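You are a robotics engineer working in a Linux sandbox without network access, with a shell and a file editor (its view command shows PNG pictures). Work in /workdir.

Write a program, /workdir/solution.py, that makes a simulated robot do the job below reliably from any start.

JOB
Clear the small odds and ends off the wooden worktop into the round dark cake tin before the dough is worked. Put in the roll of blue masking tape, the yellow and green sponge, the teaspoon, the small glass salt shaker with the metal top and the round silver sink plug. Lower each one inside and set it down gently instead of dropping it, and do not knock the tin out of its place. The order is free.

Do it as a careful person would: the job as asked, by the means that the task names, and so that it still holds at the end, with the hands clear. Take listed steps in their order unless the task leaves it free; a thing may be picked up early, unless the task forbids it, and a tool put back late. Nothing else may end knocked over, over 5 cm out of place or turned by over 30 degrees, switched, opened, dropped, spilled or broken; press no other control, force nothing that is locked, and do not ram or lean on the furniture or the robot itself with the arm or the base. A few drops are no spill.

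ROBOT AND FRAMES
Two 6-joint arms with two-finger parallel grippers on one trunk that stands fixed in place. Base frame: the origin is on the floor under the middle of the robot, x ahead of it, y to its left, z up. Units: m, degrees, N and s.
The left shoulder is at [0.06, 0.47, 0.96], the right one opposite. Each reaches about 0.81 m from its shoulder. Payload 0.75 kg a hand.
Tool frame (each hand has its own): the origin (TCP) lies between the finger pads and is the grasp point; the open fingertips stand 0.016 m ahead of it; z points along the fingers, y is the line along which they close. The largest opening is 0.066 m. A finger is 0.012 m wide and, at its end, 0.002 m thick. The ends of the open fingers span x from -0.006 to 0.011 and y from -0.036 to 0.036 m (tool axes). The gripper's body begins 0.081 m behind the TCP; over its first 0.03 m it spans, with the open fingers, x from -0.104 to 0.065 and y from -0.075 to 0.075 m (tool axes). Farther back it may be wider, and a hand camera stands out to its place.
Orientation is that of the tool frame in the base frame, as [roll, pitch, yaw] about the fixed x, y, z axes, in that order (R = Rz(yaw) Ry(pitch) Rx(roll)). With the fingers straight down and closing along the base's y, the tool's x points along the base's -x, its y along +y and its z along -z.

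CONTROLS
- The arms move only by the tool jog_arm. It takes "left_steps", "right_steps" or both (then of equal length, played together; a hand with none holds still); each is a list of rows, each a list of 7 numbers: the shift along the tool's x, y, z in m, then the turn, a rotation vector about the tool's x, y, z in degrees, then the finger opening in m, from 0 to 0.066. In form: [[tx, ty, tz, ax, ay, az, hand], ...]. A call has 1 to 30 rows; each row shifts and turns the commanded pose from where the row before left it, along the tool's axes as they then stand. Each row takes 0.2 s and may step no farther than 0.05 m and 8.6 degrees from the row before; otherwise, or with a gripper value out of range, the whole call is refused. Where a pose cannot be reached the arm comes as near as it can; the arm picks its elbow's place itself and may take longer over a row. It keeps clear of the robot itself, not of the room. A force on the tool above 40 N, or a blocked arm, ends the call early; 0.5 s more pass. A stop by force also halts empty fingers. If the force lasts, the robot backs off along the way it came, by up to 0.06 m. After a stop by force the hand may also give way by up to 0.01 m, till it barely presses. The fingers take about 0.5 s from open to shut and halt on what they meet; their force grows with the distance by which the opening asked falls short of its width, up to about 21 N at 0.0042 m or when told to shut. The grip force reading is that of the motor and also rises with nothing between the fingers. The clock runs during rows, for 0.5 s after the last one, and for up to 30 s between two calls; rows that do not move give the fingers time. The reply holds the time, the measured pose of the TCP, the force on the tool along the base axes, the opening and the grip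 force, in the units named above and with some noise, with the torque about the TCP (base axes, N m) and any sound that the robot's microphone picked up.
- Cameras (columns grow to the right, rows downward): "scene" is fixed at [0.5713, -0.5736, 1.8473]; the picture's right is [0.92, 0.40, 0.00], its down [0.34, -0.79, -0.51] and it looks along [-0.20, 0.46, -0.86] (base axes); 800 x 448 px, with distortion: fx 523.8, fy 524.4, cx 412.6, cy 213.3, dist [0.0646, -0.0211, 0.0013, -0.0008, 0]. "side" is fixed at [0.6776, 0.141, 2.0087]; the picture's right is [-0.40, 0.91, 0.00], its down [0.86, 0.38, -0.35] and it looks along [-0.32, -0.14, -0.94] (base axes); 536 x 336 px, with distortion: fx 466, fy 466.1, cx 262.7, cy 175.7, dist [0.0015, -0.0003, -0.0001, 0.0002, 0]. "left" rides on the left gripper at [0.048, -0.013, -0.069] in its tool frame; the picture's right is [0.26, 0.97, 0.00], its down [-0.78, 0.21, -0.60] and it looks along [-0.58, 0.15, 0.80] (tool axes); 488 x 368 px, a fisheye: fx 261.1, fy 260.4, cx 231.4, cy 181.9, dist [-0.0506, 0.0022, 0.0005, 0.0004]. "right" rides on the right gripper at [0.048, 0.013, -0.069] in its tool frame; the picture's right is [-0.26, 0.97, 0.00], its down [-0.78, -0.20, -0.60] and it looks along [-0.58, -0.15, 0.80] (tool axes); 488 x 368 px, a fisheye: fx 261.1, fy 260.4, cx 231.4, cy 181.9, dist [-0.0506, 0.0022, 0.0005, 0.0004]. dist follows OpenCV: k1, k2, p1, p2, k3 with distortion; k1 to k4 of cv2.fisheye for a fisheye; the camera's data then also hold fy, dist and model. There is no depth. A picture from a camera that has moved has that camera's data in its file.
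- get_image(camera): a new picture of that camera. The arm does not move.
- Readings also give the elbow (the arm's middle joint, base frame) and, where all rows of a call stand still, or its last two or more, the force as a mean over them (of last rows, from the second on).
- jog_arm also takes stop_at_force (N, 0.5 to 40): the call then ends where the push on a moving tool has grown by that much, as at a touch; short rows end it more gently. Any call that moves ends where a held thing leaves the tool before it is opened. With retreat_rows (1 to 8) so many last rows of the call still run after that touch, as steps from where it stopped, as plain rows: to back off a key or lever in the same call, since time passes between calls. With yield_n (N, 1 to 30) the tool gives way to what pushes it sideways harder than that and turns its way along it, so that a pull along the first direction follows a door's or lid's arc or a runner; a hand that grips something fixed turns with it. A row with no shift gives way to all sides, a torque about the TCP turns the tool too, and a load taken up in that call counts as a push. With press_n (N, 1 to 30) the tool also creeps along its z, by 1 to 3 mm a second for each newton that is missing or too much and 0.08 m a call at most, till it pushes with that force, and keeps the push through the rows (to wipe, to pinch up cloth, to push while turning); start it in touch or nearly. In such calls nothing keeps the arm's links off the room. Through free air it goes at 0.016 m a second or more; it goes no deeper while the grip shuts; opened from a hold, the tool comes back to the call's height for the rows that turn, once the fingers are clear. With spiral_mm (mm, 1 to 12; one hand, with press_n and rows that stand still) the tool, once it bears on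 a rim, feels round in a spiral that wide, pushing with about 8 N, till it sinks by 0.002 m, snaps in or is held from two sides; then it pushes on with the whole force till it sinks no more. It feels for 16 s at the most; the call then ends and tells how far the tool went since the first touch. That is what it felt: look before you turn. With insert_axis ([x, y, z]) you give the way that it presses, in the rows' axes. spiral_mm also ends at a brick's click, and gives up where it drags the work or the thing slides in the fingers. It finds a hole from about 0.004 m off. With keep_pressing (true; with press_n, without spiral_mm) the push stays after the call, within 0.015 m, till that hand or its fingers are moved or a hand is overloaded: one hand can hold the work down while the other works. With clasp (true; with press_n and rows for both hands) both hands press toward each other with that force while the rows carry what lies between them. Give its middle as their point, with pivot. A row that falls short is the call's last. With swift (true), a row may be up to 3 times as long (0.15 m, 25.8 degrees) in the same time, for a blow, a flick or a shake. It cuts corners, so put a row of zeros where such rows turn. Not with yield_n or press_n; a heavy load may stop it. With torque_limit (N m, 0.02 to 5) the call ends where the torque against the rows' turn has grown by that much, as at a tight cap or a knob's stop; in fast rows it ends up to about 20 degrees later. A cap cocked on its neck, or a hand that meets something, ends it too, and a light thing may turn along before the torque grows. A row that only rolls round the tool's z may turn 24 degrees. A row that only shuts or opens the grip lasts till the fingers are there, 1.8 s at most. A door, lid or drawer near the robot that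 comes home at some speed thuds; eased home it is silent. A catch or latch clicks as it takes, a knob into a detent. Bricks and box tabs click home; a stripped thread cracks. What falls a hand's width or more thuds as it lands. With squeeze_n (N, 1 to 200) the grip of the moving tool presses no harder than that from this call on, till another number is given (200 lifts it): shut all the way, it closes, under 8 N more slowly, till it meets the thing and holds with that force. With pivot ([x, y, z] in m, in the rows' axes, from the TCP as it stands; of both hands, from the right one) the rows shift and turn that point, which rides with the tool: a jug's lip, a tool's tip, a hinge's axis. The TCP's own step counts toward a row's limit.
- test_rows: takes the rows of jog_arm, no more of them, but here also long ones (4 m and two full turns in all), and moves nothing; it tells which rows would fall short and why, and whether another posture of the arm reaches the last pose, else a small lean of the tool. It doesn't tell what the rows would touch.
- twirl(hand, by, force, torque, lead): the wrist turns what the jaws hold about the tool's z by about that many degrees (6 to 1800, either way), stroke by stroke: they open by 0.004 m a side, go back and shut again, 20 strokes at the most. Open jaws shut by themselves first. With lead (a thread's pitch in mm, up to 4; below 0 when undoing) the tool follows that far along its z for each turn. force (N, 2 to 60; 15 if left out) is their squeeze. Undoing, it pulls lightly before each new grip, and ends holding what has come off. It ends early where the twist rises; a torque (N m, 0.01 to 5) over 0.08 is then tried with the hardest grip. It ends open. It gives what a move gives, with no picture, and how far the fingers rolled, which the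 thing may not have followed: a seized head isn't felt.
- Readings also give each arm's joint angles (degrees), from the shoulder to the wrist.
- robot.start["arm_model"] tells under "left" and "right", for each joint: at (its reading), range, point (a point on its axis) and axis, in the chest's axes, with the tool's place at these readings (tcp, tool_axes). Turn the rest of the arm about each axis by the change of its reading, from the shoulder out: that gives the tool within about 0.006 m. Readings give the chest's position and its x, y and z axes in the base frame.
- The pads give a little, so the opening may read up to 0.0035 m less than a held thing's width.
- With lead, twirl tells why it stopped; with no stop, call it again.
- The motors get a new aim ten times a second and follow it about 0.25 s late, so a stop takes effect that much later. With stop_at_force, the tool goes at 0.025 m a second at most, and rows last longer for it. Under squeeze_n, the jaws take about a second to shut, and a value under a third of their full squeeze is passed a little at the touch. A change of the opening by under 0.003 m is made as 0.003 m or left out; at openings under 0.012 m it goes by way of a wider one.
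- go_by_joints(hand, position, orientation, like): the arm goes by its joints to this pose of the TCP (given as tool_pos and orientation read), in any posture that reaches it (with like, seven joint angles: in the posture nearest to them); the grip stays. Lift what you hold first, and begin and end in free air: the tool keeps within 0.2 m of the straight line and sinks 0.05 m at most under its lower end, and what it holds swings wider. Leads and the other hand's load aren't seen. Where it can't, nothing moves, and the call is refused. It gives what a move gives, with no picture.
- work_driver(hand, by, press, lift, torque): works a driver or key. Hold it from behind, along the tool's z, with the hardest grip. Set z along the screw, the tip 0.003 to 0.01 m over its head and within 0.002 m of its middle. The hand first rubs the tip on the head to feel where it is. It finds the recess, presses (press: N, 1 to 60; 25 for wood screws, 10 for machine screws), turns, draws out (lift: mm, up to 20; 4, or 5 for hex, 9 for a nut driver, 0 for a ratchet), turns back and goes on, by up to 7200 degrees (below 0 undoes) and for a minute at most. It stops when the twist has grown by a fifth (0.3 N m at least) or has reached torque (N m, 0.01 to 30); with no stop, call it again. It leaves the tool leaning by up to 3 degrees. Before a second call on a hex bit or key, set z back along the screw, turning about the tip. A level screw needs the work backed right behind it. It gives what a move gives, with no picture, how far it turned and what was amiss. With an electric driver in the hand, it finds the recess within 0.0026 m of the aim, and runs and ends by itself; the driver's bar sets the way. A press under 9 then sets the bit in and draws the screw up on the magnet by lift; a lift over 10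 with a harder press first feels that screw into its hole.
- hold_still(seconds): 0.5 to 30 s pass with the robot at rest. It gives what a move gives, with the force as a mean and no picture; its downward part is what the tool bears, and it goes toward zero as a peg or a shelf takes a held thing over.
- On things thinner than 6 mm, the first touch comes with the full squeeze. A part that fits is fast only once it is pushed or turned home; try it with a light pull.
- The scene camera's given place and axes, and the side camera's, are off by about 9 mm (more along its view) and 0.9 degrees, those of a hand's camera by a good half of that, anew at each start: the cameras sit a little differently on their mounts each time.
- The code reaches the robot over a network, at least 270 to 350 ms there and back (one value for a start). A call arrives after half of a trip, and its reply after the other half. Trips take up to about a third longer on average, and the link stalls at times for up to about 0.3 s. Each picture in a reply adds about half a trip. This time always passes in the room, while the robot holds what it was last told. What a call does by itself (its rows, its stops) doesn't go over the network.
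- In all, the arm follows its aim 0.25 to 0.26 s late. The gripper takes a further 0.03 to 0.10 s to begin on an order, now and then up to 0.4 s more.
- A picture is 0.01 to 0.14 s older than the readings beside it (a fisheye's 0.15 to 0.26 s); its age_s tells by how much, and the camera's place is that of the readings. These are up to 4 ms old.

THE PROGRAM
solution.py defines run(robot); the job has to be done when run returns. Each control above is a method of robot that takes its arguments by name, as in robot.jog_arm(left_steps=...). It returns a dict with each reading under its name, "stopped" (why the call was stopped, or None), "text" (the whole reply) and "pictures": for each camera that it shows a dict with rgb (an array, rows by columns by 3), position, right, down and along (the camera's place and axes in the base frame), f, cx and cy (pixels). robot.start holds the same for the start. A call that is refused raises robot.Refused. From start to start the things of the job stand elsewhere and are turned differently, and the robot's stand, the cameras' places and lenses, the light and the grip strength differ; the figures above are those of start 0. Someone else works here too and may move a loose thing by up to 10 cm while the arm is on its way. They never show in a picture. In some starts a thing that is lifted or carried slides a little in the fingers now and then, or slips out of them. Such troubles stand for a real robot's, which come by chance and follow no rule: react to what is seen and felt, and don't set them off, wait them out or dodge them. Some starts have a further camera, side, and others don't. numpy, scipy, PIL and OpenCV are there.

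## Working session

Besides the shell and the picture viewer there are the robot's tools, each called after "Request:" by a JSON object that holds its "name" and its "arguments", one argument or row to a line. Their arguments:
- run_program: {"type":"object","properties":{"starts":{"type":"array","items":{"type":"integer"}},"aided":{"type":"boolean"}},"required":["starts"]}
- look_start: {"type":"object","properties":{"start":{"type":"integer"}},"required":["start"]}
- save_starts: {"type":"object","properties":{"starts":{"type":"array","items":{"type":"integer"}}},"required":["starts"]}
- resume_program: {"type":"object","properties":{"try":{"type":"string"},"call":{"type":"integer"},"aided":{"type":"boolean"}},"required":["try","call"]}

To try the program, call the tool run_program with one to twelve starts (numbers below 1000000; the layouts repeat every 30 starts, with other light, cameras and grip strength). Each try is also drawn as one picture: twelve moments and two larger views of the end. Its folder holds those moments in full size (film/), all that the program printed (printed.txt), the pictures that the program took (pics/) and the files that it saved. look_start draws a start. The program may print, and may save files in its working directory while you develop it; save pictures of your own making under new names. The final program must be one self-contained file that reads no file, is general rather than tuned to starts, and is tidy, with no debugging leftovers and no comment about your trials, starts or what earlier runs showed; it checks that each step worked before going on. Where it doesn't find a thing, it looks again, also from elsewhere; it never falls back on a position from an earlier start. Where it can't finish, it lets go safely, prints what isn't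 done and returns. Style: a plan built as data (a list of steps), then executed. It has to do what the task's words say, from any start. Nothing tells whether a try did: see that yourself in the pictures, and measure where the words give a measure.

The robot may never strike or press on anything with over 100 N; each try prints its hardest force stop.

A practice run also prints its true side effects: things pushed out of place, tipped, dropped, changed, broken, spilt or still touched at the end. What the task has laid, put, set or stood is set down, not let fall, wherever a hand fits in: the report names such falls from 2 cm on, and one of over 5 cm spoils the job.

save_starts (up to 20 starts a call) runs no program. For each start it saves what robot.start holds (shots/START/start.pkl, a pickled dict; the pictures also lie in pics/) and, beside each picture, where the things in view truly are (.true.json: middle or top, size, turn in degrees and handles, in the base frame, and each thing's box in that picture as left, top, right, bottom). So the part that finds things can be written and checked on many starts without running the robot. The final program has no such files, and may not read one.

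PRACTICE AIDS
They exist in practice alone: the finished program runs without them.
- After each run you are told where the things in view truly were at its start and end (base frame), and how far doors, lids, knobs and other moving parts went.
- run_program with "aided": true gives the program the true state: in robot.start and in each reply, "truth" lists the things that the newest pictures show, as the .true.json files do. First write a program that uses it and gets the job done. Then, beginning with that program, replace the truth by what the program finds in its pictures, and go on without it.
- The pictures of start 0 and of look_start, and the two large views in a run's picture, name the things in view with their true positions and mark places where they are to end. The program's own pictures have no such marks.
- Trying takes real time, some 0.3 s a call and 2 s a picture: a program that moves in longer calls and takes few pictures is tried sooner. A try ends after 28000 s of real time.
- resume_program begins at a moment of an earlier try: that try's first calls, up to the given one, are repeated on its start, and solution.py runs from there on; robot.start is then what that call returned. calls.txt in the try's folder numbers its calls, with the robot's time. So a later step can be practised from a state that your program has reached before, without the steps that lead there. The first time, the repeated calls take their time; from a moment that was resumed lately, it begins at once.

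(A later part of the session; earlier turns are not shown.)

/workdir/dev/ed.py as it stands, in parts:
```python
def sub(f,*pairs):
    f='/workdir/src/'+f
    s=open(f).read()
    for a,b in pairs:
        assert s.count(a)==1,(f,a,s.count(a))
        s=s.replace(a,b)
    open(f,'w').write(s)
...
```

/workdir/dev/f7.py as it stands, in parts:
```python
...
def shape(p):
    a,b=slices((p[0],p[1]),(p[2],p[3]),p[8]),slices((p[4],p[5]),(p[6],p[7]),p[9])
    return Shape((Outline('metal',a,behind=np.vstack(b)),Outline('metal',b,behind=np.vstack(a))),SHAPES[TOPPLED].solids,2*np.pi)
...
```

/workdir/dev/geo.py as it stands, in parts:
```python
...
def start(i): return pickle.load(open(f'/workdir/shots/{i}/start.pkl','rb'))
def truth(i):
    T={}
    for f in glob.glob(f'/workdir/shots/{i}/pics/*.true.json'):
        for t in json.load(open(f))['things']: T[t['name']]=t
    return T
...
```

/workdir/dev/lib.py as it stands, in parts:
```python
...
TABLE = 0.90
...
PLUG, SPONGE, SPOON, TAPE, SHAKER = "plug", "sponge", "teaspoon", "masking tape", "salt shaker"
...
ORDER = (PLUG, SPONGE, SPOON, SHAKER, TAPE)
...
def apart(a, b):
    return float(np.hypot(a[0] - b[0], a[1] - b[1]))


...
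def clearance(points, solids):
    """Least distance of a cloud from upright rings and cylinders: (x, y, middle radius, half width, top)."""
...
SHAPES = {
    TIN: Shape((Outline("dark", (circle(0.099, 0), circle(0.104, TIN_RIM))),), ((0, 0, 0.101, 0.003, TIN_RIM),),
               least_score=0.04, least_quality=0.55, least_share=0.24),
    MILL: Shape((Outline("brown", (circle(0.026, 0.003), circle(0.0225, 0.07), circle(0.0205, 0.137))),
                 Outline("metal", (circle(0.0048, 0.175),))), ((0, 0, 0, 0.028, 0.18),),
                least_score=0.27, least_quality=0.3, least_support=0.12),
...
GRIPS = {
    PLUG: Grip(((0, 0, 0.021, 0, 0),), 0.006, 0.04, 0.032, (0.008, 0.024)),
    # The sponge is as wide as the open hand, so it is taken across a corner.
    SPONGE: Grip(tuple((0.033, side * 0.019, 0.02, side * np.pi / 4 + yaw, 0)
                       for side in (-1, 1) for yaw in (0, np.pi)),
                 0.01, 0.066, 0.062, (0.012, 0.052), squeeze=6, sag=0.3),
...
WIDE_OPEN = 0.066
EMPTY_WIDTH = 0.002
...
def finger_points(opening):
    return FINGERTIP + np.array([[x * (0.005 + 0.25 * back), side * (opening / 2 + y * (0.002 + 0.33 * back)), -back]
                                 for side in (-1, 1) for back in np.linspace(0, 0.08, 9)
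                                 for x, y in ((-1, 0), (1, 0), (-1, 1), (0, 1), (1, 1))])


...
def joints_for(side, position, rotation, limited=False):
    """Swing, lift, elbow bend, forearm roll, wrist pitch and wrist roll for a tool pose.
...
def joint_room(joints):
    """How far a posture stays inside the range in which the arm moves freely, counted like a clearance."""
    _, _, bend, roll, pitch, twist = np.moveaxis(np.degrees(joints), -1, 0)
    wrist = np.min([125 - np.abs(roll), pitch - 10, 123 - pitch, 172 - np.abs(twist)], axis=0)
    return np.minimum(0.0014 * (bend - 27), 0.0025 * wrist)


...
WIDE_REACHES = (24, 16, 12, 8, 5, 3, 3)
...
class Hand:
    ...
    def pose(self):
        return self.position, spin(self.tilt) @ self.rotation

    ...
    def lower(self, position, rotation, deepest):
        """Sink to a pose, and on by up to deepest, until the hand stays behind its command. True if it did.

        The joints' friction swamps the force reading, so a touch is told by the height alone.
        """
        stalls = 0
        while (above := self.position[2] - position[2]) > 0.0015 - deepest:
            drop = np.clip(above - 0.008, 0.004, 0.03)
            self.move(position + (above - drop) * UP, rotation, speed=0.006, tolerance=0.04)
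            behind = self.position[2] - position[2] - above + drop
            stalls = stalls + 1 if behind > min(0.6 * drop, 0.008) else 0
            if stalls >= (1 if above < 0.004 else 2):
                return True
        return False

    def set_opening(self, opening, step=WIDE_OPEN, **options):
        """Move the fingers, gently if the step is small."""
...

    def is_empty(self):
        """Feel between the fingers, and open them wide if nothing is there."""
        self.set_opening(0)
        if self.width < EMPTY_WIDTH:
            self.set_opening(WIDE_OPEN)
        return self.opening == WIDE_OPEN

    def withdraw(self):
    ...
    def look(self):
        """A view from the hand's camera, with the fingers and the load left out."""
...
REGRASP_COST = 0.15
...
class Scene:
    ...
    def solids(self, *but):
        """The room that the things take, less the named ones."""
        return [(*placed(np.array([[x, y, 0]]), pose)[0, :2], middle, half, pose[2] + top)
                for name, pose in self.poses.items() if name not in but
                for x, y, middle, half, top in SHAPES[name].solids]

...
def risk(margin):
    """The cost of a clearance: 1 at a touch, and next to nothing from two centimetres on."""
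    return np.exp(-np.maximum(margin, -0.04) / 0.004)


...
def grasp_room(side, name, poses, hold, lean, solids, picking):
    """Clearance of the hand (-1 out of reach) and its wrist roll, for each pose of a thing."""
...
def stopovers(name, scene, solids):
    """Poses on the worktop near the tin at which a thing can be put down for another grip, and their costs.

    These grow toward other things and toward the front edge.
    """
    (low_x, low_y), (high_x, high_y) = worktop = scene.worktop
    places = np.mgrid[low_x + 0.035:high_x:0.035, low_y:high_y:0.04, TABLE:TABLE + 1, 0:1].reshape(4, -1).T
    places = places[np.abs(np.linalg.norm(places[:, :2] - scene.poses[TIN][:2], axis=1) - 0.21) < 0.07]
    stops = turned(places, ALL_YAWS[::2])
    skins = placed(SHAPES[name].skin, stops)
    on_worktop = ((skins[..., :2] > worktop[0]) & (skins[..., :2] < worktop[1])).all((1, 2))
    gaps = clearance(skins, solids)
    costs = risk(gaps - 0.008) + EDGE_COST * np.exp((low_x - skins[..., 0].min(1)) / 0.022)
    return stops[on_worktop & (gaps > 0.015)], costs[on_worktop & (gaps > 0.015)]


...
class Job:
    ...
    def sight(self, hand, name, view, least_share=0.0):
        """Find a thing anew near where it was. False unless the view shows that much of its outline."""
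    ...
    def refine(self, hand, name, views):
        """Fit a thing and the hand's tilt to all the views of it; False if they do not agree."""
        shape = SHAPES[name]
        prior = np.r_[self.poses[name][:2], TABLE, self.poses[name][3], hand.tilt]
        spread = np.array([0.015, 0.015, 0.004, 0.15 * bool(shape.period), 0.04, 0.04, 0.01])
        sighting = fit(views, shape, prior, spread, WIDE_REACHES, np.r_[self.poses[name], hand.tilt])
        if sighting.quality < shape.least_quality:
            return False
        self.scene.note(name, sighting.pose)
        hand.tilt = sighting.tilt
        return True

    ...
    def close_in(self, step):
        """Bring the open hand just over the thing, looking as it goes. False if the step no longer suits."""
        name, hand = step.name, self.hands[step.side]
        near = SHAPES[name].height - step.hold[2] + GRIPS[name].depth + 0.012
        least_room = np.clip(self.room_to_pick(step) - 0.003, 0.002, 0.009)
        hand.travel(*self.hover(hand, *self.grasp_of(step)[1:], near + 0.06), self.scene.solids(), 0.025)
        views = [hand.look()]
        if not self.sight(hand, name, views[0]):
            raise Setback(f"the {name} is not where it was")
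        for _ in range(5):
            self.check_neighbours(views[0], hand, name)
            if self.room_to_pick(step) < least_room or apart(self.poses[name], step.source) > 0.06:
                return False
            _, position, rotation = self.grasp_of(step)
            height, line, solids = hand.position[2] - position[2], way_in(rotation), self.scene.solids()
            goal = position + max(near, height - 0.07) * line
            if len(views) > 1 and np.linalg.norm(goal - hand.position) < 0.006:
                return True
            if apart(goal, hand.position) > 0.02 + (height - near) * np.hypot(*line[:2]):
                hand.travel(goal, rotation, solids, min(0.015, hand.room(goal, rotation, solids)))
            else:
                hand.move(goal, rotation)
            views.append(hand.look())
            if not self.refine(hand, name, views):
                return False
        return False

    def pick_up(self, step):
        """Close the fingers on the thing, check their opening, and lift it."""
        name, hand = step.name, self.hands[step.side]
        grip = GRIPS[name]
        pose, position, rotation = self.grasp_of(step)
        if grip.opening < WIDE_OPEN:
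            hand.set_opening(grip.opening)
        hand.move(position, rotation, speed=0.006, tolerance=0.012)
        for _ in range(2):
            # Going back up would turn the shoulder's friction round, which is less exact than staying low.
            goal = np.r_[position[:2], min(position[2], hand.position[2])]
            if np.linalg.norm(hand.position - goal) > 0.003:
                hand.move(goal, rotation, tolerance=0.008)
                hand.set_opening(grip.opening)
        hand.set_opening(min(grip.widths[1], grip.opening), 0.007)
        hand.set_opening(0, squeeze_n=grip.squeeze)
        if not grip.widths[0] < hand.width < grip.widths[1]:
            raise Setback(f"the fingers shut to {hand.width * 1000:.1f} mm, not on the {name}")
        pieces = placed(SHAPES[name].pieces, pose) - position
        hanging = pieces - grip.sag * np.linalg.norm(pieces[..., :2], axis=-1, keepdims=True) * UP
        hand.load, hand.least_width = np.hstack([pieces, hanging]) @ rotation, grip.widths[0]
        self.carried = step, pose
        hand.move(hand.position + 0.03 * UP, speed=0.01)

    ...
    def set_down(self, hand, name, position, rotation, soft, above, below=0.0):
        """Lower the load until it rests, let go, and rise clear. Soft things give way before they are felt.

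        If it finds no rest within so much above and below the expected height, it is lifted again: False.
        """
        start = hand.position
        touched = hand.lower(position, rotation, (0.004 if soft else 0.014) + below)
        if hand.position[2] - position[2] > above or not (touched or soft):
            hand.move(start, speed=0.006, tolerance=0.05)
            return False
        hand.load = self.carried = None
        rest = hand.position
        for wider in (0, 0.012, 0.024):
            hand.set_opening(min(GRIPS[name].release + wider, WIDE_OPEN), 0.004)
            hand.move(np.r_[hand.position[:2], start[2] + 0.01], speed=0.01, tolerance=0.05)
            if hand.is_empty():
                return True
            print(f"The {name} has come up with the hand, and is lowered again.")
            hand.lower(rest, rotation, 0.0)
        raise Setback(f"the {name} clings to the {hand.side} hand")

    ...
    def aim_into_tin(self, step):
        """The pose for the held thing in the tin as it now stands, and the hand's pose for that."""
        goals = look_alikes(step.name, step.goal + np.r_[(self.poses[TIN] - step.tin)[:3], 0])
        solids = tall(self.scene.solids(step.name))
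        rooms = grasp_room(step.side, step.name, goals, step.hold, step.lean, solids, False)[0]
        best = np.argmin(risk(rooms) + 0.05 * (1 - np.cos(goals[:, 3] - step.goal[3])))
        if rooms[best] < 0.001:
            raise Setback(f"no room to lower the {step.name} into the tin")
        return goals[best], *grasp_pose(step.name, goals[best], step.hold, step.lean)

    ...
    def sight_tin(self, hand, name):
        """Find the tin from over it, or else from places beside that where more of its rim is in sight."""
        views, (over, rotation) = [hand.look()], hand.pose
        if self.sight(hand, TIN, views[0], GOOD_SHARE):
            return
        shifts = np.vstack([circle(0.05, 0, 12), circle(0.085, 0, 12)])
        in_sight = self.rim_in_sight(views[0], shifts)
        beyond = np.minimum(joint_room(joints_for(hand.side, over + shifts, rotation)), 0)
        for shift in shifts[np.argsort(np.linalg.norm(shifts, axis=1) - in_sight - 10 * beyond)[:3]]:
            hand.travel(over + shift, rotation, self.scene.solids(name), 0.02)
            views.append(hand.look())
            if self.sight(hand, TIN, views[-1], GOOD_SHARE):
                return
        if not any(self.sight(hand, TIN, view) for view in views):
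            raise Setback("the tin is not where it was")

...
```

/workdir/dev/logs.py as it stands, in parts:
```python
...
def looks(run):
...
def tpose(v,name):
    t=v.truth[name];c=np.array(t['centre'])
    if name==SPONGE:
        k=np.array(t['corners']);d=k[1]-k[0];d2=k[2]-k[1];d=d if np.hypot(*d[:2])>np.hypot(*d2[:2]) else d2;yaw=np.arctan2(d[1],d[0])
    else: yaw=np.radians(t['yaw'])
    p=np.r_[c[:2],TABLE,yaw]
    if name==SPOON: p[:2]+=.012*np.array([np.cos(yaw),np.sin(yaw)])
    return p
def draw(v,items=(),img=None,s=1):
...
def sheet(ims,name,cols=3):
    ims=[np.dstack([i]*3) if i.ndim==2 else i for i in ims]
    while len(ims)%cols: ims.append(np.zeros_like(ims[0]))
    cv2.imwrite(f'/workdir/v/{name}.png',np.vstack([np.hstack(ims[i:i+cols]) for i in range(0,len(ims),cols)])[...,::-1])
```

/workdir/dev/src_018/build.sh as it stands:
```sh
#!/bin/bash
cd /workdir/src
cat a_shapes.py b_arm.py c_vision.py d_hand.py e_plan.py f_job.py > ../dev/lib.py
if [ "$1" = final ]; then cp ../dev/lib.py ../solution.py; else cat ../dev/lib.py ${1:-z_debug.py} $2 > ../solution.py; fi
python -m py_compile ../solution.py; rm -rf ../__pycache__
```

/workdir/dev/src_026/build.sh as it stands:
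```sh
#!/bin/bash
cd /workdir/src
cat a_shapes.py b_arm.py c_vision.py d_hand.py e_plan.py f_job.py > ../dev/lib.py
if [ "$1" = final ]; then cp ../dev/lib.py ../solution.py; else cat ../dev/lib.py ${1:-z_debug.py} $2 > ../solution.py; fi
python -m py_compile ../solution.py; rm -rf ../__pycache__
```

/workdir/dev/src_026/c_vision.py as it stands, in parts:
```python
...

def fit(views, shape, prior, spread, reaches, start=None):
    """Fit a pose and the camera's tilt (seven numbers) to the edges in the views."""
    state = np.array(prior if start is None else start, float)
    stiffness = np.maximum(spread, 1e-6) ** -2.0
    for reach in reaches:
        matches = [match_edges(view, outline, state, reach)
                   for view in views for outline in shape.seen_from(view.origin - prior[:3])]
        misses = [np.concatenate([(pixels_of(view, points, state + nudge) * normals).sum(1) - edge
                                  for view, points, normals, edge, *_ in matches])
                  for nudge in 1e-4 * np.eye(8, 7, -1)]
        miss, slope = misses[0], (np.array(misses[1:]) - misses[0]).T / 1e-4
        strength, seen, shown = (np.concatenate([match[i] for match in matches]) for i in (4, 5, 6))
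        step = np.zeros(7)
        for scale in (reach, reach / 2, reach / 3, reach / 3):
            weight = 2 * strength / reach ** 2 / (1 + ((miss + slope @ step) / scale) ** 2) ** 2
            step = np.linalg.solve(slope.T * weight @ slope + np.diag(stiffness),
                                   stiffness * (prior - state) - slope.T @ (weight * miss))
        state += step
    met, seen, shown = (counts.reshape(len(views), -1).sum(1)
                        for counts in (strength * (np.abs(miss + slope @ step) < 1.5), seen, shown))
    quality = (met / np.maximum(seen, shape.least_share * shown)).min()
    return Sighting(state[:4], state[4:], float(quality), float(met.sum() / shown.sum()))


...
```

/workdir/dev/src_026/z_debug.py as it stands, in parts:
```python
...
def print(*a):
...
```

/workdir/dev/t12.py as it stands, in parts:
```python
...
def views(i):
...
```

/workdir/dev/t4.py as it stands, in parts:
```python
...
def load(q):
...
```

```bash
cd /workdir; grep -v "^      \[" runs/029_start59/full.txt | grep -E "step|Setback|^[a-z]|survey|False" | cut -c1-190 | head -44; echo; grep -v "^      \[" runs/029_start70/full.txt | grep -E "step|Setback|^[a-z]|False|MOVED" | cut -c1-190 | head -30
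```

```text
   survey ke tin [-4 -1] z0.0 | t mill [-6  5] z0.0 | g tape [  3 -13] z0.0 | sponge [-5  9] z0.0 | plug [-10   9] z0.0 | shaker [ 1 -5] z0.0 | - | aspoon [-10 -10] z0.0 
   survey ke tin [-4  7] z0.0 | t mill [-18  -5] z0.0 | g tape [-3  0] z0.0 | sponge [-18  -5] z0.0 | plug [-22  -5] z0.0 | shaker [-7  5] z0.0 | - | aspoon [-13   5] z0.0 
   step lean -10 hold [0.0, 0.0, 0.021, 0.0, 0.0] room 50/42 from [0.324, -0.239, 0.9, 2.356] to [0.37, -0.153, 0.9, 8.639]
plug: right hand, to a handier place
   step lean 40 hold [0.0, 0.0, 0.021, 0.0, 0.0] room 12/21 from [0.37, -0.153, 0.9, 11.519] to [0.409, 0.025, 0.904, 5.498]
plug: left hand, into the tin
   step lean -10 hold [0.0, 0.0, 0.021, 0.0, 0.0] room 59/53 from [0.371, -0.14, 0.899, 5.498] to [0.37, -0.153, 0.9, 5.498]
plug: right hand, to a handier place
   step lean 40 hold [0.0, 0.0, 0.021, 0.0, 0.0] room 12/21 from [0.37, -0.153, 0.9, 11.519] to [0.409, 0.025, 0.904, 5.498]
plug: left hand, into the tin
   step lean -10 hold [0.0, 0.0, 0.021, 0.0, 0.0] room 73/64 from [0.369, -0.146, 0.899, 10.996] to [0.37, -0.153, 0.9, 10.996]
plug: right hand, to a handier place
   step lean 40 hold [0.0, 0.0, 0.021, 0.0, 0.0] room 12/21 from [0.37, -0.153, 0.9, 11.519] to [0.409, 0.025, 0.904, 5.498]
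plug: left hand, into the tin
   step lean -10 hold [0.0, 0.0, 0.021, 0.0, 0.0] room 47/54 from [0.372, -0.145, 0.898, 15.97] to [0.37, -0.153, 0.9, 9.687]
plug: right hand, to a handier place
   step lean -10 hold [0.0, 0.0, 0.021, 0.0, 0.0] room 41/63 from [0.37, -0.153, 0.9, 12.566] to [0.335, -0.193, 0.9, 6.283]
plug: right hand, to a handier place
   step lean 50 hold [0.0, 0.0, 0.021, 0.0, 0.0] room 18/10 from [0.335, -0.193, 0.9, 11.519] to [0.336, 0.034, 0.904, 3.665]
plug: left hand, into the tin
   sight False ke tin [13 -4] z0.2 [ 1.2 -3.7 -0.4] q0.14
   sight False ke tin [13 -4] z0.2 [ 1.2 -3.7 -0.4] q0.18
   sight False ke tin [13 -4] z0.2 [ 1.2 -3.7 -0.4] q0.15
   sight False ke tin [13 -4] z0.2 [ 1.2 -3.7 -0.4] q0.16
   sight False ke tin [ 5 -2] z1.4 [ 1.1 -4.  -0.4] q0.00
   step lean -25 hold [0.033, -0.019, 0.02, -0.785, 0.0] room 62/7 from [0.373, -0.345, 0.9, 2.834] to [0.388, 0.086, 0.905, 5.236]
sponge: right hand, into the tin
  lowered -3.9 False xy [ 0. -0.]
   step lean -10 hold [-0.012, 0.0, 0.01, 3.142, 0.0] room 45/35 from [0.447, 0.263, 0.9, 2.815] to [0.368, 0.084, 0.938, 0.524]
teaspoon: left hand, into the tin
   step lean -25 hold [0.0, 0.0, 0.069, 0.0, 0.0] room 70/19 from [0.369, 0.368, 0.9, 2.356] to [0.39, -0.0, 0.902, 1.833]
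salt shaker: left hand, into the tin
   sight False ke tin [ 14 -11] z-0.6 [ 3.3 -0.4 -0.5] q0.19
Setback: the left hand ended 26 mm short (held up)
   survey ke tin [0 0] z0.0 | t mill [-1 -1] z0.0 | g tape [ 4 -3] z0.0 | sponge [ 3 -1] z8.3 | plug [7 0] z4.0 | shaker [4 0] z0.0 | - | aspoon [-4  0] z35.0 
   step lean -25 hold [0.0, 0.0, 0.069, 0.0, 0.0] room 83/19 from [0.38, 0.361, 0.9, 1.571] to [0.392, -0.002, 0.904, 1.833]
salt shaker: left hand, into the tin
   step lean -5 hold [0.0, 0.047, 0.016, 0.0, 0.0] room 67/16 from [0.442, 0.496, 0.9, 3.665] to [0.368, 0.089, 0.944, 2.618]
masking tape: left hand, into the tin
   sight False ke tin [-4  1] z3.2 [ 3.  -0.3 -0.5] q0.17
   sight False ke tin [-6  5] z0.4 [ 2.8 -0.4 -0.5] q0.16
  lowered -6.1 False xy [1. 0.]
   survey ke tin [-5 -5] z0.0 | t mill [-1 -4] z0.0 | g tape [-3 -5] z41.0 | sponge [-2 -5] z8.3 | plug [ 2 -5] z4.0 | shaker [-1 -2] z4.0 | - | aspoon [-10  -6] z35.0 
cpu 268 robot 952.2

   step lean 20 hold [0.0, 0.0, 0.021, 0.0, 0.0] room 79/23 from [0.304, -0.392, 0.9, 0.0] to [0.479, -0.093, 0.904, 0.262]
plug: right hand, into the tin
   step lean 5 hold [0.033, -0.019, 0.02, -0.785, 0.0] room 48/15 from [0.428, -0.271, 0.9, 5.137] to [0.402, -0.11, 0.904, 1.833]
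sponge: right hand, into the tin
  lowered -2.6 False xy [-0.  0.]
   step lean -35 hold [-0.012, 0.0, 0.01, 0.0, 0.33] room 18/9 from [0.396, 0.049, 0.9, 3.106] to [0.391, -0.108, 0.935, 2.356]
teaspoon: left hand, into the tin
   TIN MOVED [ 1. -6.  0.]
   sight False ke tin [4 5] z3.1 [-5.5  1.2  0.2] q0.16
Setback: no room to lower the teaspoon into the tin
   TIN MOVED [ 1. -4.  0.]
   step lean 50 hold [-0.012, 0.0, 0.01, 3.142, 0.0] room 14/16 from [0.392, 0.04, 0.9, 2.974] to [0.515, -0.36, 0.9, 1.571]
teaspoon: right hand, to a handier place
   refine False aspoon [-4  1] z-0.6 [-1.3  0.2 -0.2] q0.39
   step lean -35 hold [-0.012, 0.0, 0.01, 0.0, 0.0] room 17/20 from [0.392, 0.044, 0.899, 2.984] to [0.375, 0.12, 0.9, 1.047]
teaspoon: left hand, to a handier place
   TIN MOVED [ 2. -3.  0.]
   step lean 30 hold [-0.012, 0.0, 0.01, 0.0, 0.0] room 17/16 from [0.375, 0.12, 0.9, 1.047] to [0.415, -0.121, 0.936, 2.356]
teaspoon: right hand, into the tin
   sight False ke tin [8 3] z1.0 [-1.  -0.2 -0.2] q0.20
   sight False ke tin [1 3] z1.0 [-1.1  0.2 -0.2] q0.18
  lowered -5.4 False xy [0. 0.]
   step lean -10 hold [0.0, 0.0, 0.069, 0.0, 0.0] room 74/21 from [0.31, 0.238, 0.9, 1.833] to [0.34, 0.04, 0.9, 7.854]
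salt shaker: left hand, to a handier place
   step lean -30 hold [0.0, 0.0, 0.069, 0.0, 0.0] room 26/19 from [0.34, 0.04, 0.9, 11.257] to [0.458, -0.041, 0.905, 4.451]
salt shaker: right hand, into the tin
   step lean -10 hold [0.0, -0.047, 0.016, 0.0, 0.0] room 92/55 from [0.369, 0.368, 0.9, 3.927] to [0.375, 0.08, 0.9, 3.403]
masking tape: left hand, to a handier place
   step lean -30 hold [0.0, 0.047, 0.016, 0.0, 0.0] room 16/21 from [0.375, 0.08, 0.9, 9.425] to [0.42, -0.123, 0.942, 4.974]
masking tape: right hand, into the tin
```

```bash
cd /workdir; cat > dev/h3.py <<'E'
import sys; sys.path.insert(0,'/workdir/dev')
from logs import *
V=[v for v in looks('029_start56') if v.load is None and SPOON in v.poses and SPOON not in v.packed and apart(v.pivot,v.poses[SPOON])<.1 and v.pivot[2]<1.05 and SPONGE in v.packed]
print([(v.side[0],round(v.pivot[2]-.9,3)) for v in V])
ims=[draw(v,[(SHAPES[SPOON].outlines,np.r_[v.poses[SPOON],v.tilt],(255,0,0))]) for v in [V[i] for i in (2,3,8,9,10,11)]]
sheet(ims,'h3',3)
E
python3 dev/h3.py; grep -v "^      \[" runs/029_start59/full.txt | sed -n 8,32p | cut -c1-150
```

```text
[('l', np.float64(0.103)), ('l', np.float64(0.04)), ('r', np.float64(0.104)), ('r', np.float64(0.04)), ('r', np.float64(0.108)), ('r', np.float64(0.042)), ('r', np.float64(0.105)), ('r', np.float64(0.041)), ('l', np.float64(0.102)), ('l', np.float64(0.04)), ('r', np.float64(0.104)), ('r', np.float64(0.042)), ('r', np.float64(0.099)), ('r', np.float64(0.045)), ('r', np.float64(0.1)), ('r', np.float64(0.042)), ('l', np.float64(0.103)), ('l', np.float64(0.04)), ('l', np.float64(0.1)), ('l', np.float64(0.044)), ('r', np.float64(0.12)), ('r', np.float64(0.123))]
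plug: right hand, to a handier place
   sight True plug [-14  -4] z-2.9 [-3.2  2.4  0.4] q1.00
   nb 
   refine True plug [-3 -3] z-1.7 [-2.4 -2.7  0.4] q1.00
   nb 
   refine True plug [-3 -1] z-1.3 [-1.9 -3.   0.5] q0.83
   nb 
  lowered -2.3 True xy [1. 0.]
   step lean 40 hold [0.0, 0.0, 0.021, 0.0, 0.0] room 12/21 from [0.37, -0.153, 0.9, 11.519] to [0.409, 0.025, 0.904, 5.498]
plug: left hand, into the tin
   sight True plug [-1  9] z-1.1 [3.5 0.5 0.2] q0.65
   nb ke tin [-4  7] z0.0
   step lean -10 hold [0.0, 0.0, 0.021, 0.0, 0.0] room 59/53 from [0.371, -0.14, 0.899, 5.498] to [0.37, -0.153, 0.9, 5.498]
plug: right hand, to a handier place
   sight True plug [-3  1] z1.7 [-1.9 -2.9  0.5] q1.00
   nb ke tin [-4  7] z0.0
   refine True plug [0 1] z2.5 [-2.2 -4.6  0.6] q0.99
   nb ke tin [-4  7] z0.0
  lowered -0.2 True xy [0. 0.]
   step lean 40 hold [0.0, 0.0, 0.021, 0.0, 0.0] room 12/21 from [0.37, -0.153, 0.9, 11.519] to [0.409, 0.025, 0.904, 5.498]
plug: left hand, into the tin
   sight True plug [0 8] z-1.4 [3.2 0.2 0.1] q0.65
   nb ke tin [-4  7] z0.0
   step lean -10 hold [0.0, 0.0, 0.021, 0.0, 0.0] room 73/64 from [0.369, -0.146, 0.899, 10.996] to [0.37, -0.153, 0.9, 10.996]
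plug: right hand, to a handier place
```

View /workdir/v/h3.png

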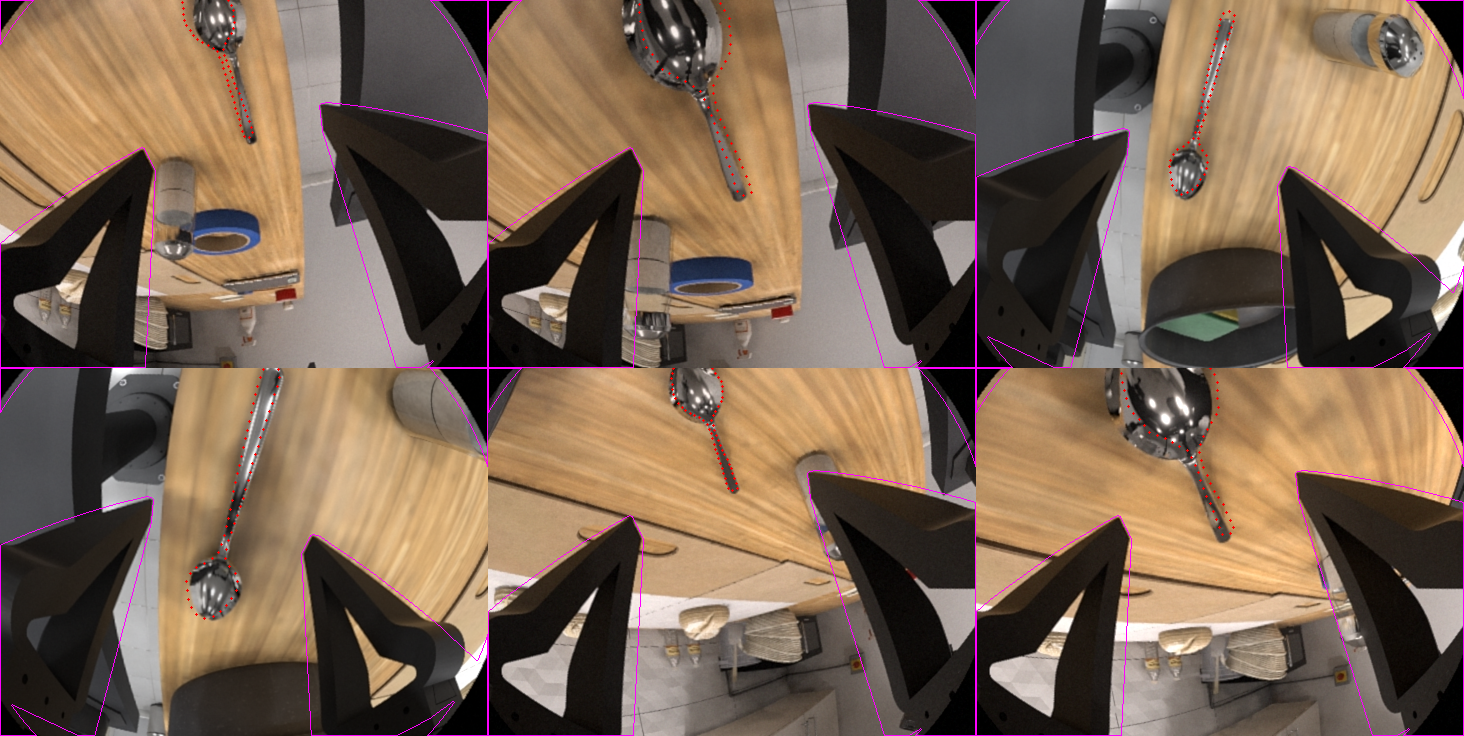

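```bash
cd /workdir; cat > dev/h4.py <<'E'
import sys,os,inspect; sys.path.insert(0,'/workdir/dev')
from logs import *
src=inspect.getsource(lib.fit)
def variant(mm):
    g=dict(vars(lib)); exec(src.replace("< 1.5)",f"< np.maximum(1.5, {mm} * np.linalg.norm(slope[:, :3], axis=1)))"),g); return g['fit']
fits=[lib.fit,variant(.0007),variant(.001)]
ims=[]
for run in sys.argv[1:]:
    V=looks(run)
    for a,b in zip(V,V[1:]):
        if a.side!=b.side or b.load is not None or a.load is not None or b.pivot[2]>.97 or not .03<a.pivot[2]-b.pivot[2]<.09: continue
        if SPOON not in b.poses or SPOON in b.packed or apart(b.pivot,b.poses[SPOON])>.05 or SPOON not in b.truth: continue
        p=b.poses[SPOON]; prior=np.r_[p[:2],TABLE,p[3],b.tilt]; spread=np.array([.015,.015,.004,.15,.04,.04,.01])
        S=[f([a,b],SHAPES[SPOON],prior,spread,WIDE_REACHES,np.r_[p,b.tilt]) for f in fits]
        lean=np.degrees(np.arcsin(b.rot[2,0])); bowl=np.cos(p[3]-np.arctan2(-b.rot[1,0],-b.rot[0,0]))
        if S[0].quality<.55:
            print(run,b.side[0],f'lean {lean:.0f} bowl {bowl:.0f}',[round(s.quality,2) for s in S],((S[0].pose-tpose(b,SPOON))[:3]*1e3).round())
            if len(ims)<6 and (run!='029_start56' or len(ims)<2): ims.append(draw(b,[(SHAPES[SPOON].outlines,np.r_[S[0].pose,S[0].tilt],(0,255,0))]))
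sheet(ims,'h4',3)
E
python3 dev/h4.py 029_start56 029_start70 $(cd runs; ls -d 015_* 016_* 018_* | while read r; do [ -f $r/log.pkl ] && echo $r; done)
```

```text
029_start56 r lean -21 bowl -1 [0.4, 0.5, 0.56] [-1.  3.  2.]
029_start56 r lean -22 bowl -1 [0.39, 0.48, 0.56] [-1.  3.  2.]
029_start56 r lean -22 bowl -1 [0.42, 0.48, 0.58] [-1.  4.  2.]
029_start56 l lean 2 bowl 1 [0.53, 0.53, 0.63] [-4. -3. -1.]
029_start56 r lean -33 bowl -1 [0.3, 0.37, 0.48] [1. 1. 1.]
029_start56 r lean -33 bowl -1 [0.31, 0.35, 0.43] [2. 2. 0.]
029_start56 r lean -33 bowl -1 [0.33, 0.41, 0.49] [-1. -0.  2.]
029_start70 r lean -50 bowl -1 [0.39, 0.58, 0.68] [-3.  0.  1.]
015_start23 l lean 30 bowl 1 [0.03, 0.03, 0.04] [-18. -46.   2.]
015_start24 l lean 27 bowl 1 [0.0, 0.0, 0.0] [-79.  -1.  -1.]
016_start19 l lean 24 bowl -1 [0.53, 0.54, 0.69] [-2.  5.  2.]
018_start100 r lean -21 bowl -1 [0.48, 0.56, 0.66] [-0.  3.  2.]
018_start104 l lean 41 bowl 1 [0.54, 0.58, 0.77] [1. 2. 3.]
018_start72 l lean -29 bowl -1 [0.54, 0.65, 0.69] [-3.  1.  0.]
018_start74 l lean -8 bowl -1 [0.0, 0.0, 0.0] [ 5. 72.  1.]
018_start74 l lean -18 bowl -1 [0.54, 0.65, 0.71] [-5. -0.  3.]
018_start74 l lean 42 bowl 1 [0.48, 0.51, 0.68] [2. 1. 1.]
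018_start86 r lean -27 bowl 1 [0.27, 0.28, 0.3] [-3. -5.  1.]
018_start86 r lean -27 bowl 1 [0.31, 0.39, 0.47] [-2. -4.  2.]
018_start86 r lean -27 bowl 1 [0.33, 0.41, 0.54] [-2. -3.  1.]
018_start86 l lean 3 bowl -1 [0.51, 0.55, 0.63] [-5.  1.  0.]
018_start86 r lean 21 bowl -1 [0.53, 0.57, 0.62] [-0.  4.  0.]
018_start88 l lean 15 bowl 1 [0.0, 0.0, 0.0] [ 12. -70.  -1.]
```

View /workdir/v/h4.png

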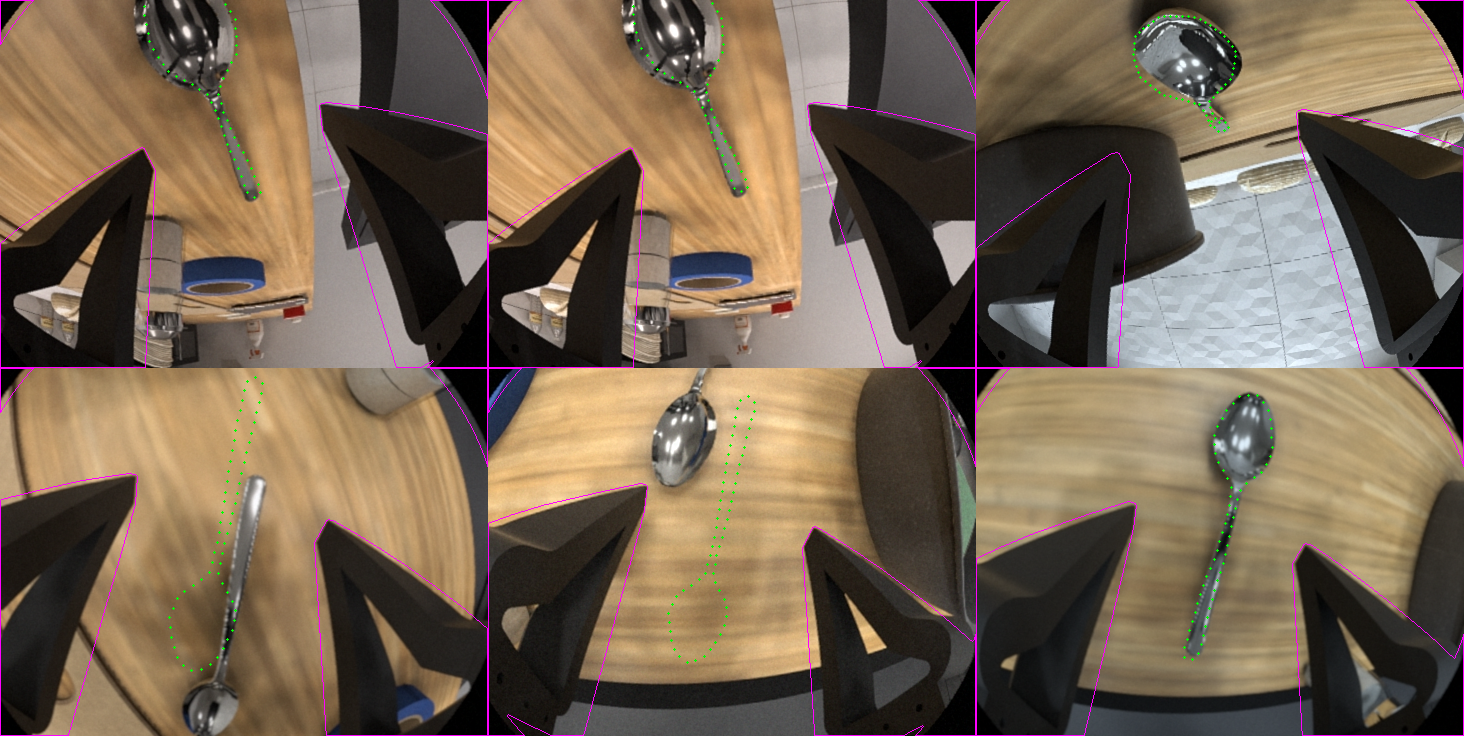

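```bash
cd /workdir/src; PYTHONPATH=../dev python3 - <<'E'
from ed import *
sub('c_vision.py',('''def fit(views, shape, prior, spread, reaches, start=None):
    """Fit a pose and the camera's tilt (seven numbers) to the edges in the views."""
''','''def fit(views, shape, prior, spread, reaches, start=None, slack=0.0):
    """Fit a pose and the camera's tilt (seven numbers) to the edges in the views.

    An edge counts as met within a pixel and a half or, if that is more, within slack metres.
    """
'''),('''    met, seen, shown = (counts.reshape(len(views), -1).sum(1)
                        for counts in (strength * (np.abs(miss + slope @ step) < 1.5), seen, shown))
''','''    close = np.abs(miss + slope @ step) < np.maximum(1.5, slack * np.linalg.norm(slope[:, :3], axis=1))
    met, seen, shown = (counts.reshape(len(views), -1).sum(1) for counts in (strength * close, seen, shown))
'''))
E
./build.sh; cd ..; cat > dev/h5.py <<'E'
import sys,os; sys.path.insert(0,'/workdir/dev')
from logs import *
R={}
for run in sys.argv[1:]:
    V=looks(run)
    for a,b in zip(V,V[1:]):
        if a.side!=b.side or b.load is not None or a.load is not None or b.pivot[2]>1.03 or not .03<a.pivot[2]-b.pivot[2]<.09: continue
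        C=[n for n in ORDER if n in b.poses and n not in b.packed and apart(b.pivot,b.poses[n])<.07 and n in a.truth]
        if not C: continue
        n=min(C,key=lambda n:apart(b.pivot,b.poses[n]))
        p=b.poses[n]; prior=np.r_[p[:2],TABLE,p[3],b.tilt]; spread=np.array([.015,.015,.004,.15*bool(SHAPES[n].period),.04,.04,.01])
        S=[fit([a,b],SHAPES[n],prior,spread,WIDE_REACHES,np.r_[p,b.tilt],s) for s in (0,.001)]
        moved=apart(a.truth[n]['centre'],b.truth[n]['centre']); err=apart(S[0].pose,tpose(b,n))
        R.setdefault(n,[]).append((moved,err,S[0].quality,S[1].quality))
for n,r in R.items():
    r=np.array(r); m=(r[:,0]>.003)|(r[:,1]>.025)
    print(n,len(r),'still: lowest',np.sort(r[~m,2])[:7].round(2),'->',np.sort(r[~m,3])[:7].round(2))
    print('    moved/err mm, q:',[(round(a*1e3),round(e*1e3),round(q,2)) for a,e,_,q in r[m].tolist()])
E
python3 dev/h5.py $(cd runs; ls -d 029_* 015_* 016_* 018_* | while read r; do [ -f $r/log.pkl ] && echo $r; done); awk '/teaspoon: left hand, into the tin/{f=1} f{print; if(++n>34) exit}' runs/029_start70/full.txt | cut -c1-130
```

```text
plug 60 still: lowest [0.64 0.69 0.71 0.74 0.75 0.76 0.77] -> [0.68 0.73 0.74 0.75 0.79 0.79 0.8 ]
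    moved/err mm, q: [(46, 51, 0.0), (85, 74, 0.0), (97, 103, 0.0), (59, 49, 0.0)]
sponge 44 still: lowest [0.86 0.96 0.96 0.98 0.98 0.98 0.99] -> [0.92 0.96 0.96 0.98 0.98 0.99 0.99]
    moved/err mm, q: []
teaspoon 87 still: lowest [0.27 0.3  0.31 0.31 0.33 0.33 0.39] -> [0.3  0.43 0.47 0.48 0.49 0.54 0.56]
    moved/err mm, q: [(50, 50, 0.04), (89, 79, 0.0), (70, 73, 0.0), (70, 70, 0.0)]
salt shaker 58 still: lowest [0.06 0.42 0.44 0.44 0.45 0.46 0.47] -> [0.07 0.43 0.47 0.47 0.49 0.49 0.49]
    moved/err mm, q: []
masking tape 81 still: lowest [0. 0. 0. 0. 0. 0. 0.] -> [0. 0. 0. 0. 0. 0. 0.]
    moved/err mm, q: [(91, 91, 0.01), (92, 95, 0.04)]
teaspoon: left hand, into the tin
      [226s r 23r  [0.2895, -0.5006, 1.1603] w66.0 g0.0 F[10.6, -1.0, 9.2]  ]
      [232s l 30r  [0.4112, 0.0705, 1.0131] w66.0 g0.0 F[-6.8, 10.4, -0.7]  ]
      [234s l 4r  [0.4014, 0.0509, 1.0049] w66.0 g0.1 F[-6.0, 10.6, -0.5]  ]
   sight True aspoon [6 3] z0.4 [-3.1  1.5  0.2] q0.95
   nb ke tin [5 2] z-4.5 | shaker [-2  7] z0.0
      [237s l 7r  [0.407, 0.0501, 0.9374] w66.0 g0.1 F[0.7, -2.7, 6.3]  ]
   refine True aspoon [ 8 -1] z2.3 [-5.6  1.3  0.2] q0.72
   nb ke tin [ 6 -1] z2.3 | shaker [-2  7] z0.0
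   TIN MOVED [ 1. -6.  0.]
      [239s l 2r  [0.4063, 0.0442, 0.9395] w65.8 g0.0 F[-8.0, 15.3, -1.0]  ]
   refine True aspoon [ 8 -1] z2.0 [-5.5  1.2  0.2] q0.74
   nb ke tin [4 5] z3.1 | shaker [-2  7] z0.0
      [241s l 2r  [0.4055, 0.0419, 0.94] w25.8 g0.1 F[-7.8, 13.0, -0.8]  ]
      [243s l 6r  [0.4067, 0.0438, 0.9202] w25.8 g0.2 F[-2.3, -0.2, 8.0]  ]
      [245s l 4r  [0.4073, 0.0444, 0.919] w9.4 g0.0 F[0.5, 0.2, 5.2]  ]
      [246s l 2r {'squeeze_n': 200} [0.4074, 0.0443, 0.919] w2.0 g33.2 F[0.7, -2.3, 6.1]  ]
      [248s l 5r  [0.4084, 0.044, 0.9493] w1.9 g32.8 F[0.6, -0.3, -9.1]  ]
      [252s l 16r  [0.3892, -0.0942, 1.0128] w1.9 g32.8 F[-15.2, 22.9, -7.1]  ]
   held off [-0. -0.  6.] tilt 67 w 1.9
   sight False ke tin [4 5] z3.1 [-5.5  1.2  0.2] q0.16
      [255s l 6r  [0.4016, -0.0455, 1.0124] w1.9 g33.0 F[12.0, -17.6, 5.1]  ]
   held off [0. 0. 6.] tilt 68 w 1.9
   sight True ke tin [-2 -3] z-2.3 [-5.8  1.4  0.3] q0.34
Setback: no room to lower the teaspoon into the tin
      [259s l 17r  [0.4076, 0.0411, 0.956] w1.9 g32.4 F[0.5, -2.7, 7.2]  ]
      [262s l 8r  [0.4072, 0.0473, 0.9264] w1.9 g33.7 F[1.0, -2.9, 5.5]  ]
      [263s l 3r  [0.4068, 0.0418, 0.9249] w1.9 g32.9 F[-3.9, 6.4, 2.3]  ]
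      [265s l 3r  [0.4072, 0.0462, 0.919] w1.9 g33.0 F[0.5, -3.5, 5.9]  ]
      [266s l 2r  [0.4076, 0.0451, 0.9194] w1.9 g33.0 F[-5.3, 9.3, 7.3]  ]
  lowered +1.5 True xy [1. 1.]
      [268s l 6r  [0.4067, 0.0405, 0.9191] w17.3 g0.2 F[-2.1, 6.9, 2.9]  ]
      [270s l 8r  [0.4077, 0.0406, 0.9631] w17.9 g0.1 F[1.3, 0.5, -8.0]  ]
      [272s l 2r  [0.4074, 0.0403, 0.9647] w0.0 g25.3 F[5.0, -9.1, -3.2]  ]
   TIN MOVED [ 1. -4.  0.]
```

```bash
cd /workdir; grep -B9 -A1 "joint 6" runs/029_start59/full.txt | cut -c1-260 | head -14; python3 - <<'E'
import pickle,sys,numpy as np
sys.path.insert(0,'dev'); from lib import *
L=pickle.load(open('runs/029_start59/log.pkl','rb'))
for i,e in enumerate(L):
    if e[0]=='jog' and 'joint 6' in e[2]['text']:
        for x in L[i-3:i+1]:
            if x[0]=='jog': print(x[2]['left_tool_pos'],x[2]['left_joint angles'])
E
python3 -c "
import pickle;d=pickle.load(open('/workdir/shots/0/start.pkl','rb'));print([j['range'] for j in d['arm_model']['left']['joints']] if 'joints' in d['arm_model']['left'] else d['arm_model']['left'])"
```

```text
      [668s l 30r  [0.4303, 0.0482, 1.0779] w34.8 g33.0 F[-14.4, 16.1, -11.6]  ]
      [672s l 15r  [0.4009, -0.0111, 1.0775] w34.8 g33.0 F[-2.1, 5.4, -0.3]  ]
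   held off [ 2. -6.  1.] tilt 3 w 34.8
   sight False ke tin [ 14 -11] z-0.6 [ 3.3 -0.4 -0.5] q0.19
      [674s l 7r  [0.3875, 0.0366, 1.0752] w34.8 g32.8 F[13.9, -20.6, 6.1]  ]
   held off [ 2. -5.  1.] tilt 3 w 34.8
   sight True ke tin [-5  6] z1.5 [ 3.  -0.8 -0.5] q0.51
      [682s l 30r  [0.3865, 0.0288, 1.0747] w34.8 g33.0 F[-11.3, 15.6, -9.4]  ]
      [688s l 30r  [0.386, 0.0273, 1.0745] w34.8 g32.9 F[-5.3, 6.2, -4.4]  ]
      [692s l 23r  [0.3881, 0.029, 1.0723] w34.8 g32.9 F[-5.5, 4.1, -1.9]  ['left hand out of reach, approached as far as the arm can: row 13 (row 13: joint 6 at its end (1 is at the shoulder); short by 0.001 m and 3.0 degrees)']]
Setback: the left hand ended 26 mm short (held up)
[0.3865, 0.0288, 1.0747] [53.3, 19.9, 0.0, 64.4, 0.6, 68.2, -38.8]
[0.386, 0.0273, 1.0745] [53.2, 20.0, 0.0, 64.4, 1.3, 67.9, 114.4]
[0.3881, 0.029, 1.0723] [52.6, 20.0, 0.0, 64.6, 2.1, 67.8, 175.0]
{'at': [59.47, 11.49, 0.0, 50.37, 0.01, 118.78, 59.45], 'range': [[-175.0, 175.0], [-104.0, 70.0], [0.0, 0.0], [2.0, 178.0], [-175.0, 175.0], [-105.0, 126.0], [-175.0, 175.0]], 'point': [[0.06, 0.47, -0.048], [0.06, 0.47, 0.0], [0.06, 0.47, 0.0], [0.12, 0.3683, 0.2821], [0.2096, 0.2164, 0.3765], [0.2544, 0.1404, 0.4236], [0.2537, 0.1414, 0.3189]], 'axis': [[0.0, 0.0, -1.0], [0.8614, 0.5079, 0.0], [0.0, 0.0, 0.0], [0.8614, 0.5079, 0.0], [-0.4479, 0.7596, -0.4716], [0.8614, 0.5079, -0.0001], [0.0058, -0.0096, 0.9999]], 'slides': [False, False, False, False, False, False, False], 'tcp': [0.2533, 0.1423, 0.2239], 'tool_axes': [[-1.0, -0.0003, 0.005], [-0.0002, 1.0, 0.0096], [-0.005, 0.0096, -0.9999]]}
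```

```bash
cd /workdir/src; PYTHONPATH=../dev python3 - <<'E'
from ed import *
sub('d_hand.py',('''    def is_empty(self):
        """Feel between the fingers, and open them wide if nothing is there."""
        self.set_opening(0)
        if self.width < EMPTY_WIDTH:
            self.set_opening(WIDE_OPEN)
        return self.opening == WIDE_OPEN
''','''    def open_wide(self, solids, narrowest, *onward):
        """Open the fingers as far as the things beside them allow, here and at the positions to come."""
        for opening in np.linspace(WIDE_OPEN, narrowest, 5):
            fingers = finger_points(opening) @ self.pose[1].T
            if clearance(np.vstack([at + fingers for at in (self.position, *onward)]), solids) > 0.012:
                break
        if opening != self.opening:
            self.set_opening(opening)

    def is_empty(self):
        """Shut the fingers to feel between them."""
        self.set_opening(0)
        return self.width < EMPTY_WIDTH
'''))
sub('f_job.py',('''WIDE_REACHES, np.r_[self.poses[name], hand.tilt])
        if sighting.quality < shape.least_quality:
''','''WIDE_REACHES, np.r_[self.poses[name], hand.tilt], slack=0.001)
        if sighting.quality < 0.7 * shape.least_quality:
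'''),('''        views = [hand.look()]
        if not self.sight(hand, name, views[0]):
''','''        hand.open_wide(self.scene.solids(name), GRIPS[name].opening)
        views = [hand.look()]
        if not self.sight(hand, name, views[0]):
'''),('''                return True
            if apart(goal, hand.position) > 0.02''','''                return True
            hand.open_wide(self.scene.solids(name), GRIPS[name].opening, goal)
            if apart(goal, hand.position) > 0.02'''),
('''        if grip.opening < WIDE_OPEN:
            hand.set_opening(grip.opening)
''','''        if grip.opening < hand.opening:
            hand.set_opening(grip.opening)
'''),
('''            if hand.is_empty():
                return True
''','''            if hand.is_empty():
                hand.open_wide(self.scene.solids(name), GRIPS[name].release)
                return True
'''),
('''        rooms = grasp_room(step.side, step.name, goals, step.hold, step.lean, solids, False)[0]
        best = np.argmin(risk(rooms) + 0.05 * (1 - np.cos(goals[:, 3] - step.goal[3])))
''','''        rooms, twists = grasp_room(step.side, step.name, goals, step.hold, step.lean, solids, False)
        best = np.argmin(risk(rooms) + 0.03 * np.abs(twists - twists[0]))
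'''),
('''        beyond = np.minimum(joint_room(joints_for(hand.side, over + shifts, rotation)), 0)
        for shift in shifts[np.argsort(np.linalg.norm(shifts, axis=1) - in_sight - 10 * beyond)[:3]]:
''','''        strain = risk(joint_room(joints_for(hand.side, over + shifts, rotation)) + 0.003)
        for shift in shifts[np.argsort(np.linalg.norm(shifts, axis=1) - in_sight + strain)[:3]]:
'''))
sub('e_plan.py',('''    These grow toward other things and toward the front edge.
''','''    These grow toward other things and toward the front edge, and where an earlier stop has not helped.
'''),('''    return stops[on_worktop & (gaps > 0.015)], costs''','''    for step in scene.tried[name]:
        costs += REGRASP_COST * (np.linalg.norm(stops[:, :2] - step.goal[:2], axis=1) < 0.025)
    return stops[on_worktop & (gaps > 0.015)], costs'''))
E
./build.sh; cd ..; python3 -m pyflakes dev/lib.py 2>/dev/null; awk 'length>120' dev/lib.py; grep -n "def close_in" -A30 src/f_job.py | head -34
```

```text
175:    def close_in(self, step):
176-        """Bring the open hand just over the thing, looking as it goes. False if the step no longer suits."""
177-        name, hand = step.name, self.hands[step.side]
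178-        near = SHAPES[name].height - step.hold[2] + GRIPS[name].depth + 0.012
179-        least_room = np.clip(self.room_to_pick(step) - 0.003, 0.002, 0.009)
180-        hand.travel(*self.hover(hand, *self.grasp_of(step)[1:], near + 0.06), self.scene.solids(), 0.025)
181-        hand.open_wide(self.scene.solids(name), GRIPS[name].opening)
182-        views = [hand.look()]
183-        if not self.sight(hand, name, views[0]):
184-            raise Setback(f"the {name} is not where it was")
185-        for _ in range(5):
186-            self.check_neighbours(views[0], hand, name)
187-            if self.room_to_pick(step) < least_room or apart(self.poses[name], step.source) > 0.06:
188-                return False
189-            _, position, rotation = self.grasp_of(step)
190-            height, line, solids = hand.position[2] - position[2], way_in(rotation), self.scene.solids()
191-            goal = position + max(near, height - 0.07) * line
192-            if len(views) > 1 and np.linalg.norm(goal - hand.position) < 0.006:
193-                return True
194-            hand.open_wide(self.scene.solids(name), GRIPS[name].opening, goal)
195-            if apart(goal, hand.position) > 0.02 + (height - near) * np.hypot(*line[:2]):
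196-                hand.travel(goal, rotation, solids, min(0.015, hand.room(goal, rotation, solids)))
197-            else:
198-                hand.move(goal, rotation)
199-            views.append(hand.look())
200-            if not self.refine(hand, name, views):
201-                return False
202-        return False
203-
204-    def pick_up(self, step):
205-        """Close the fingers on the thing, check their opening, and lift it."""
```

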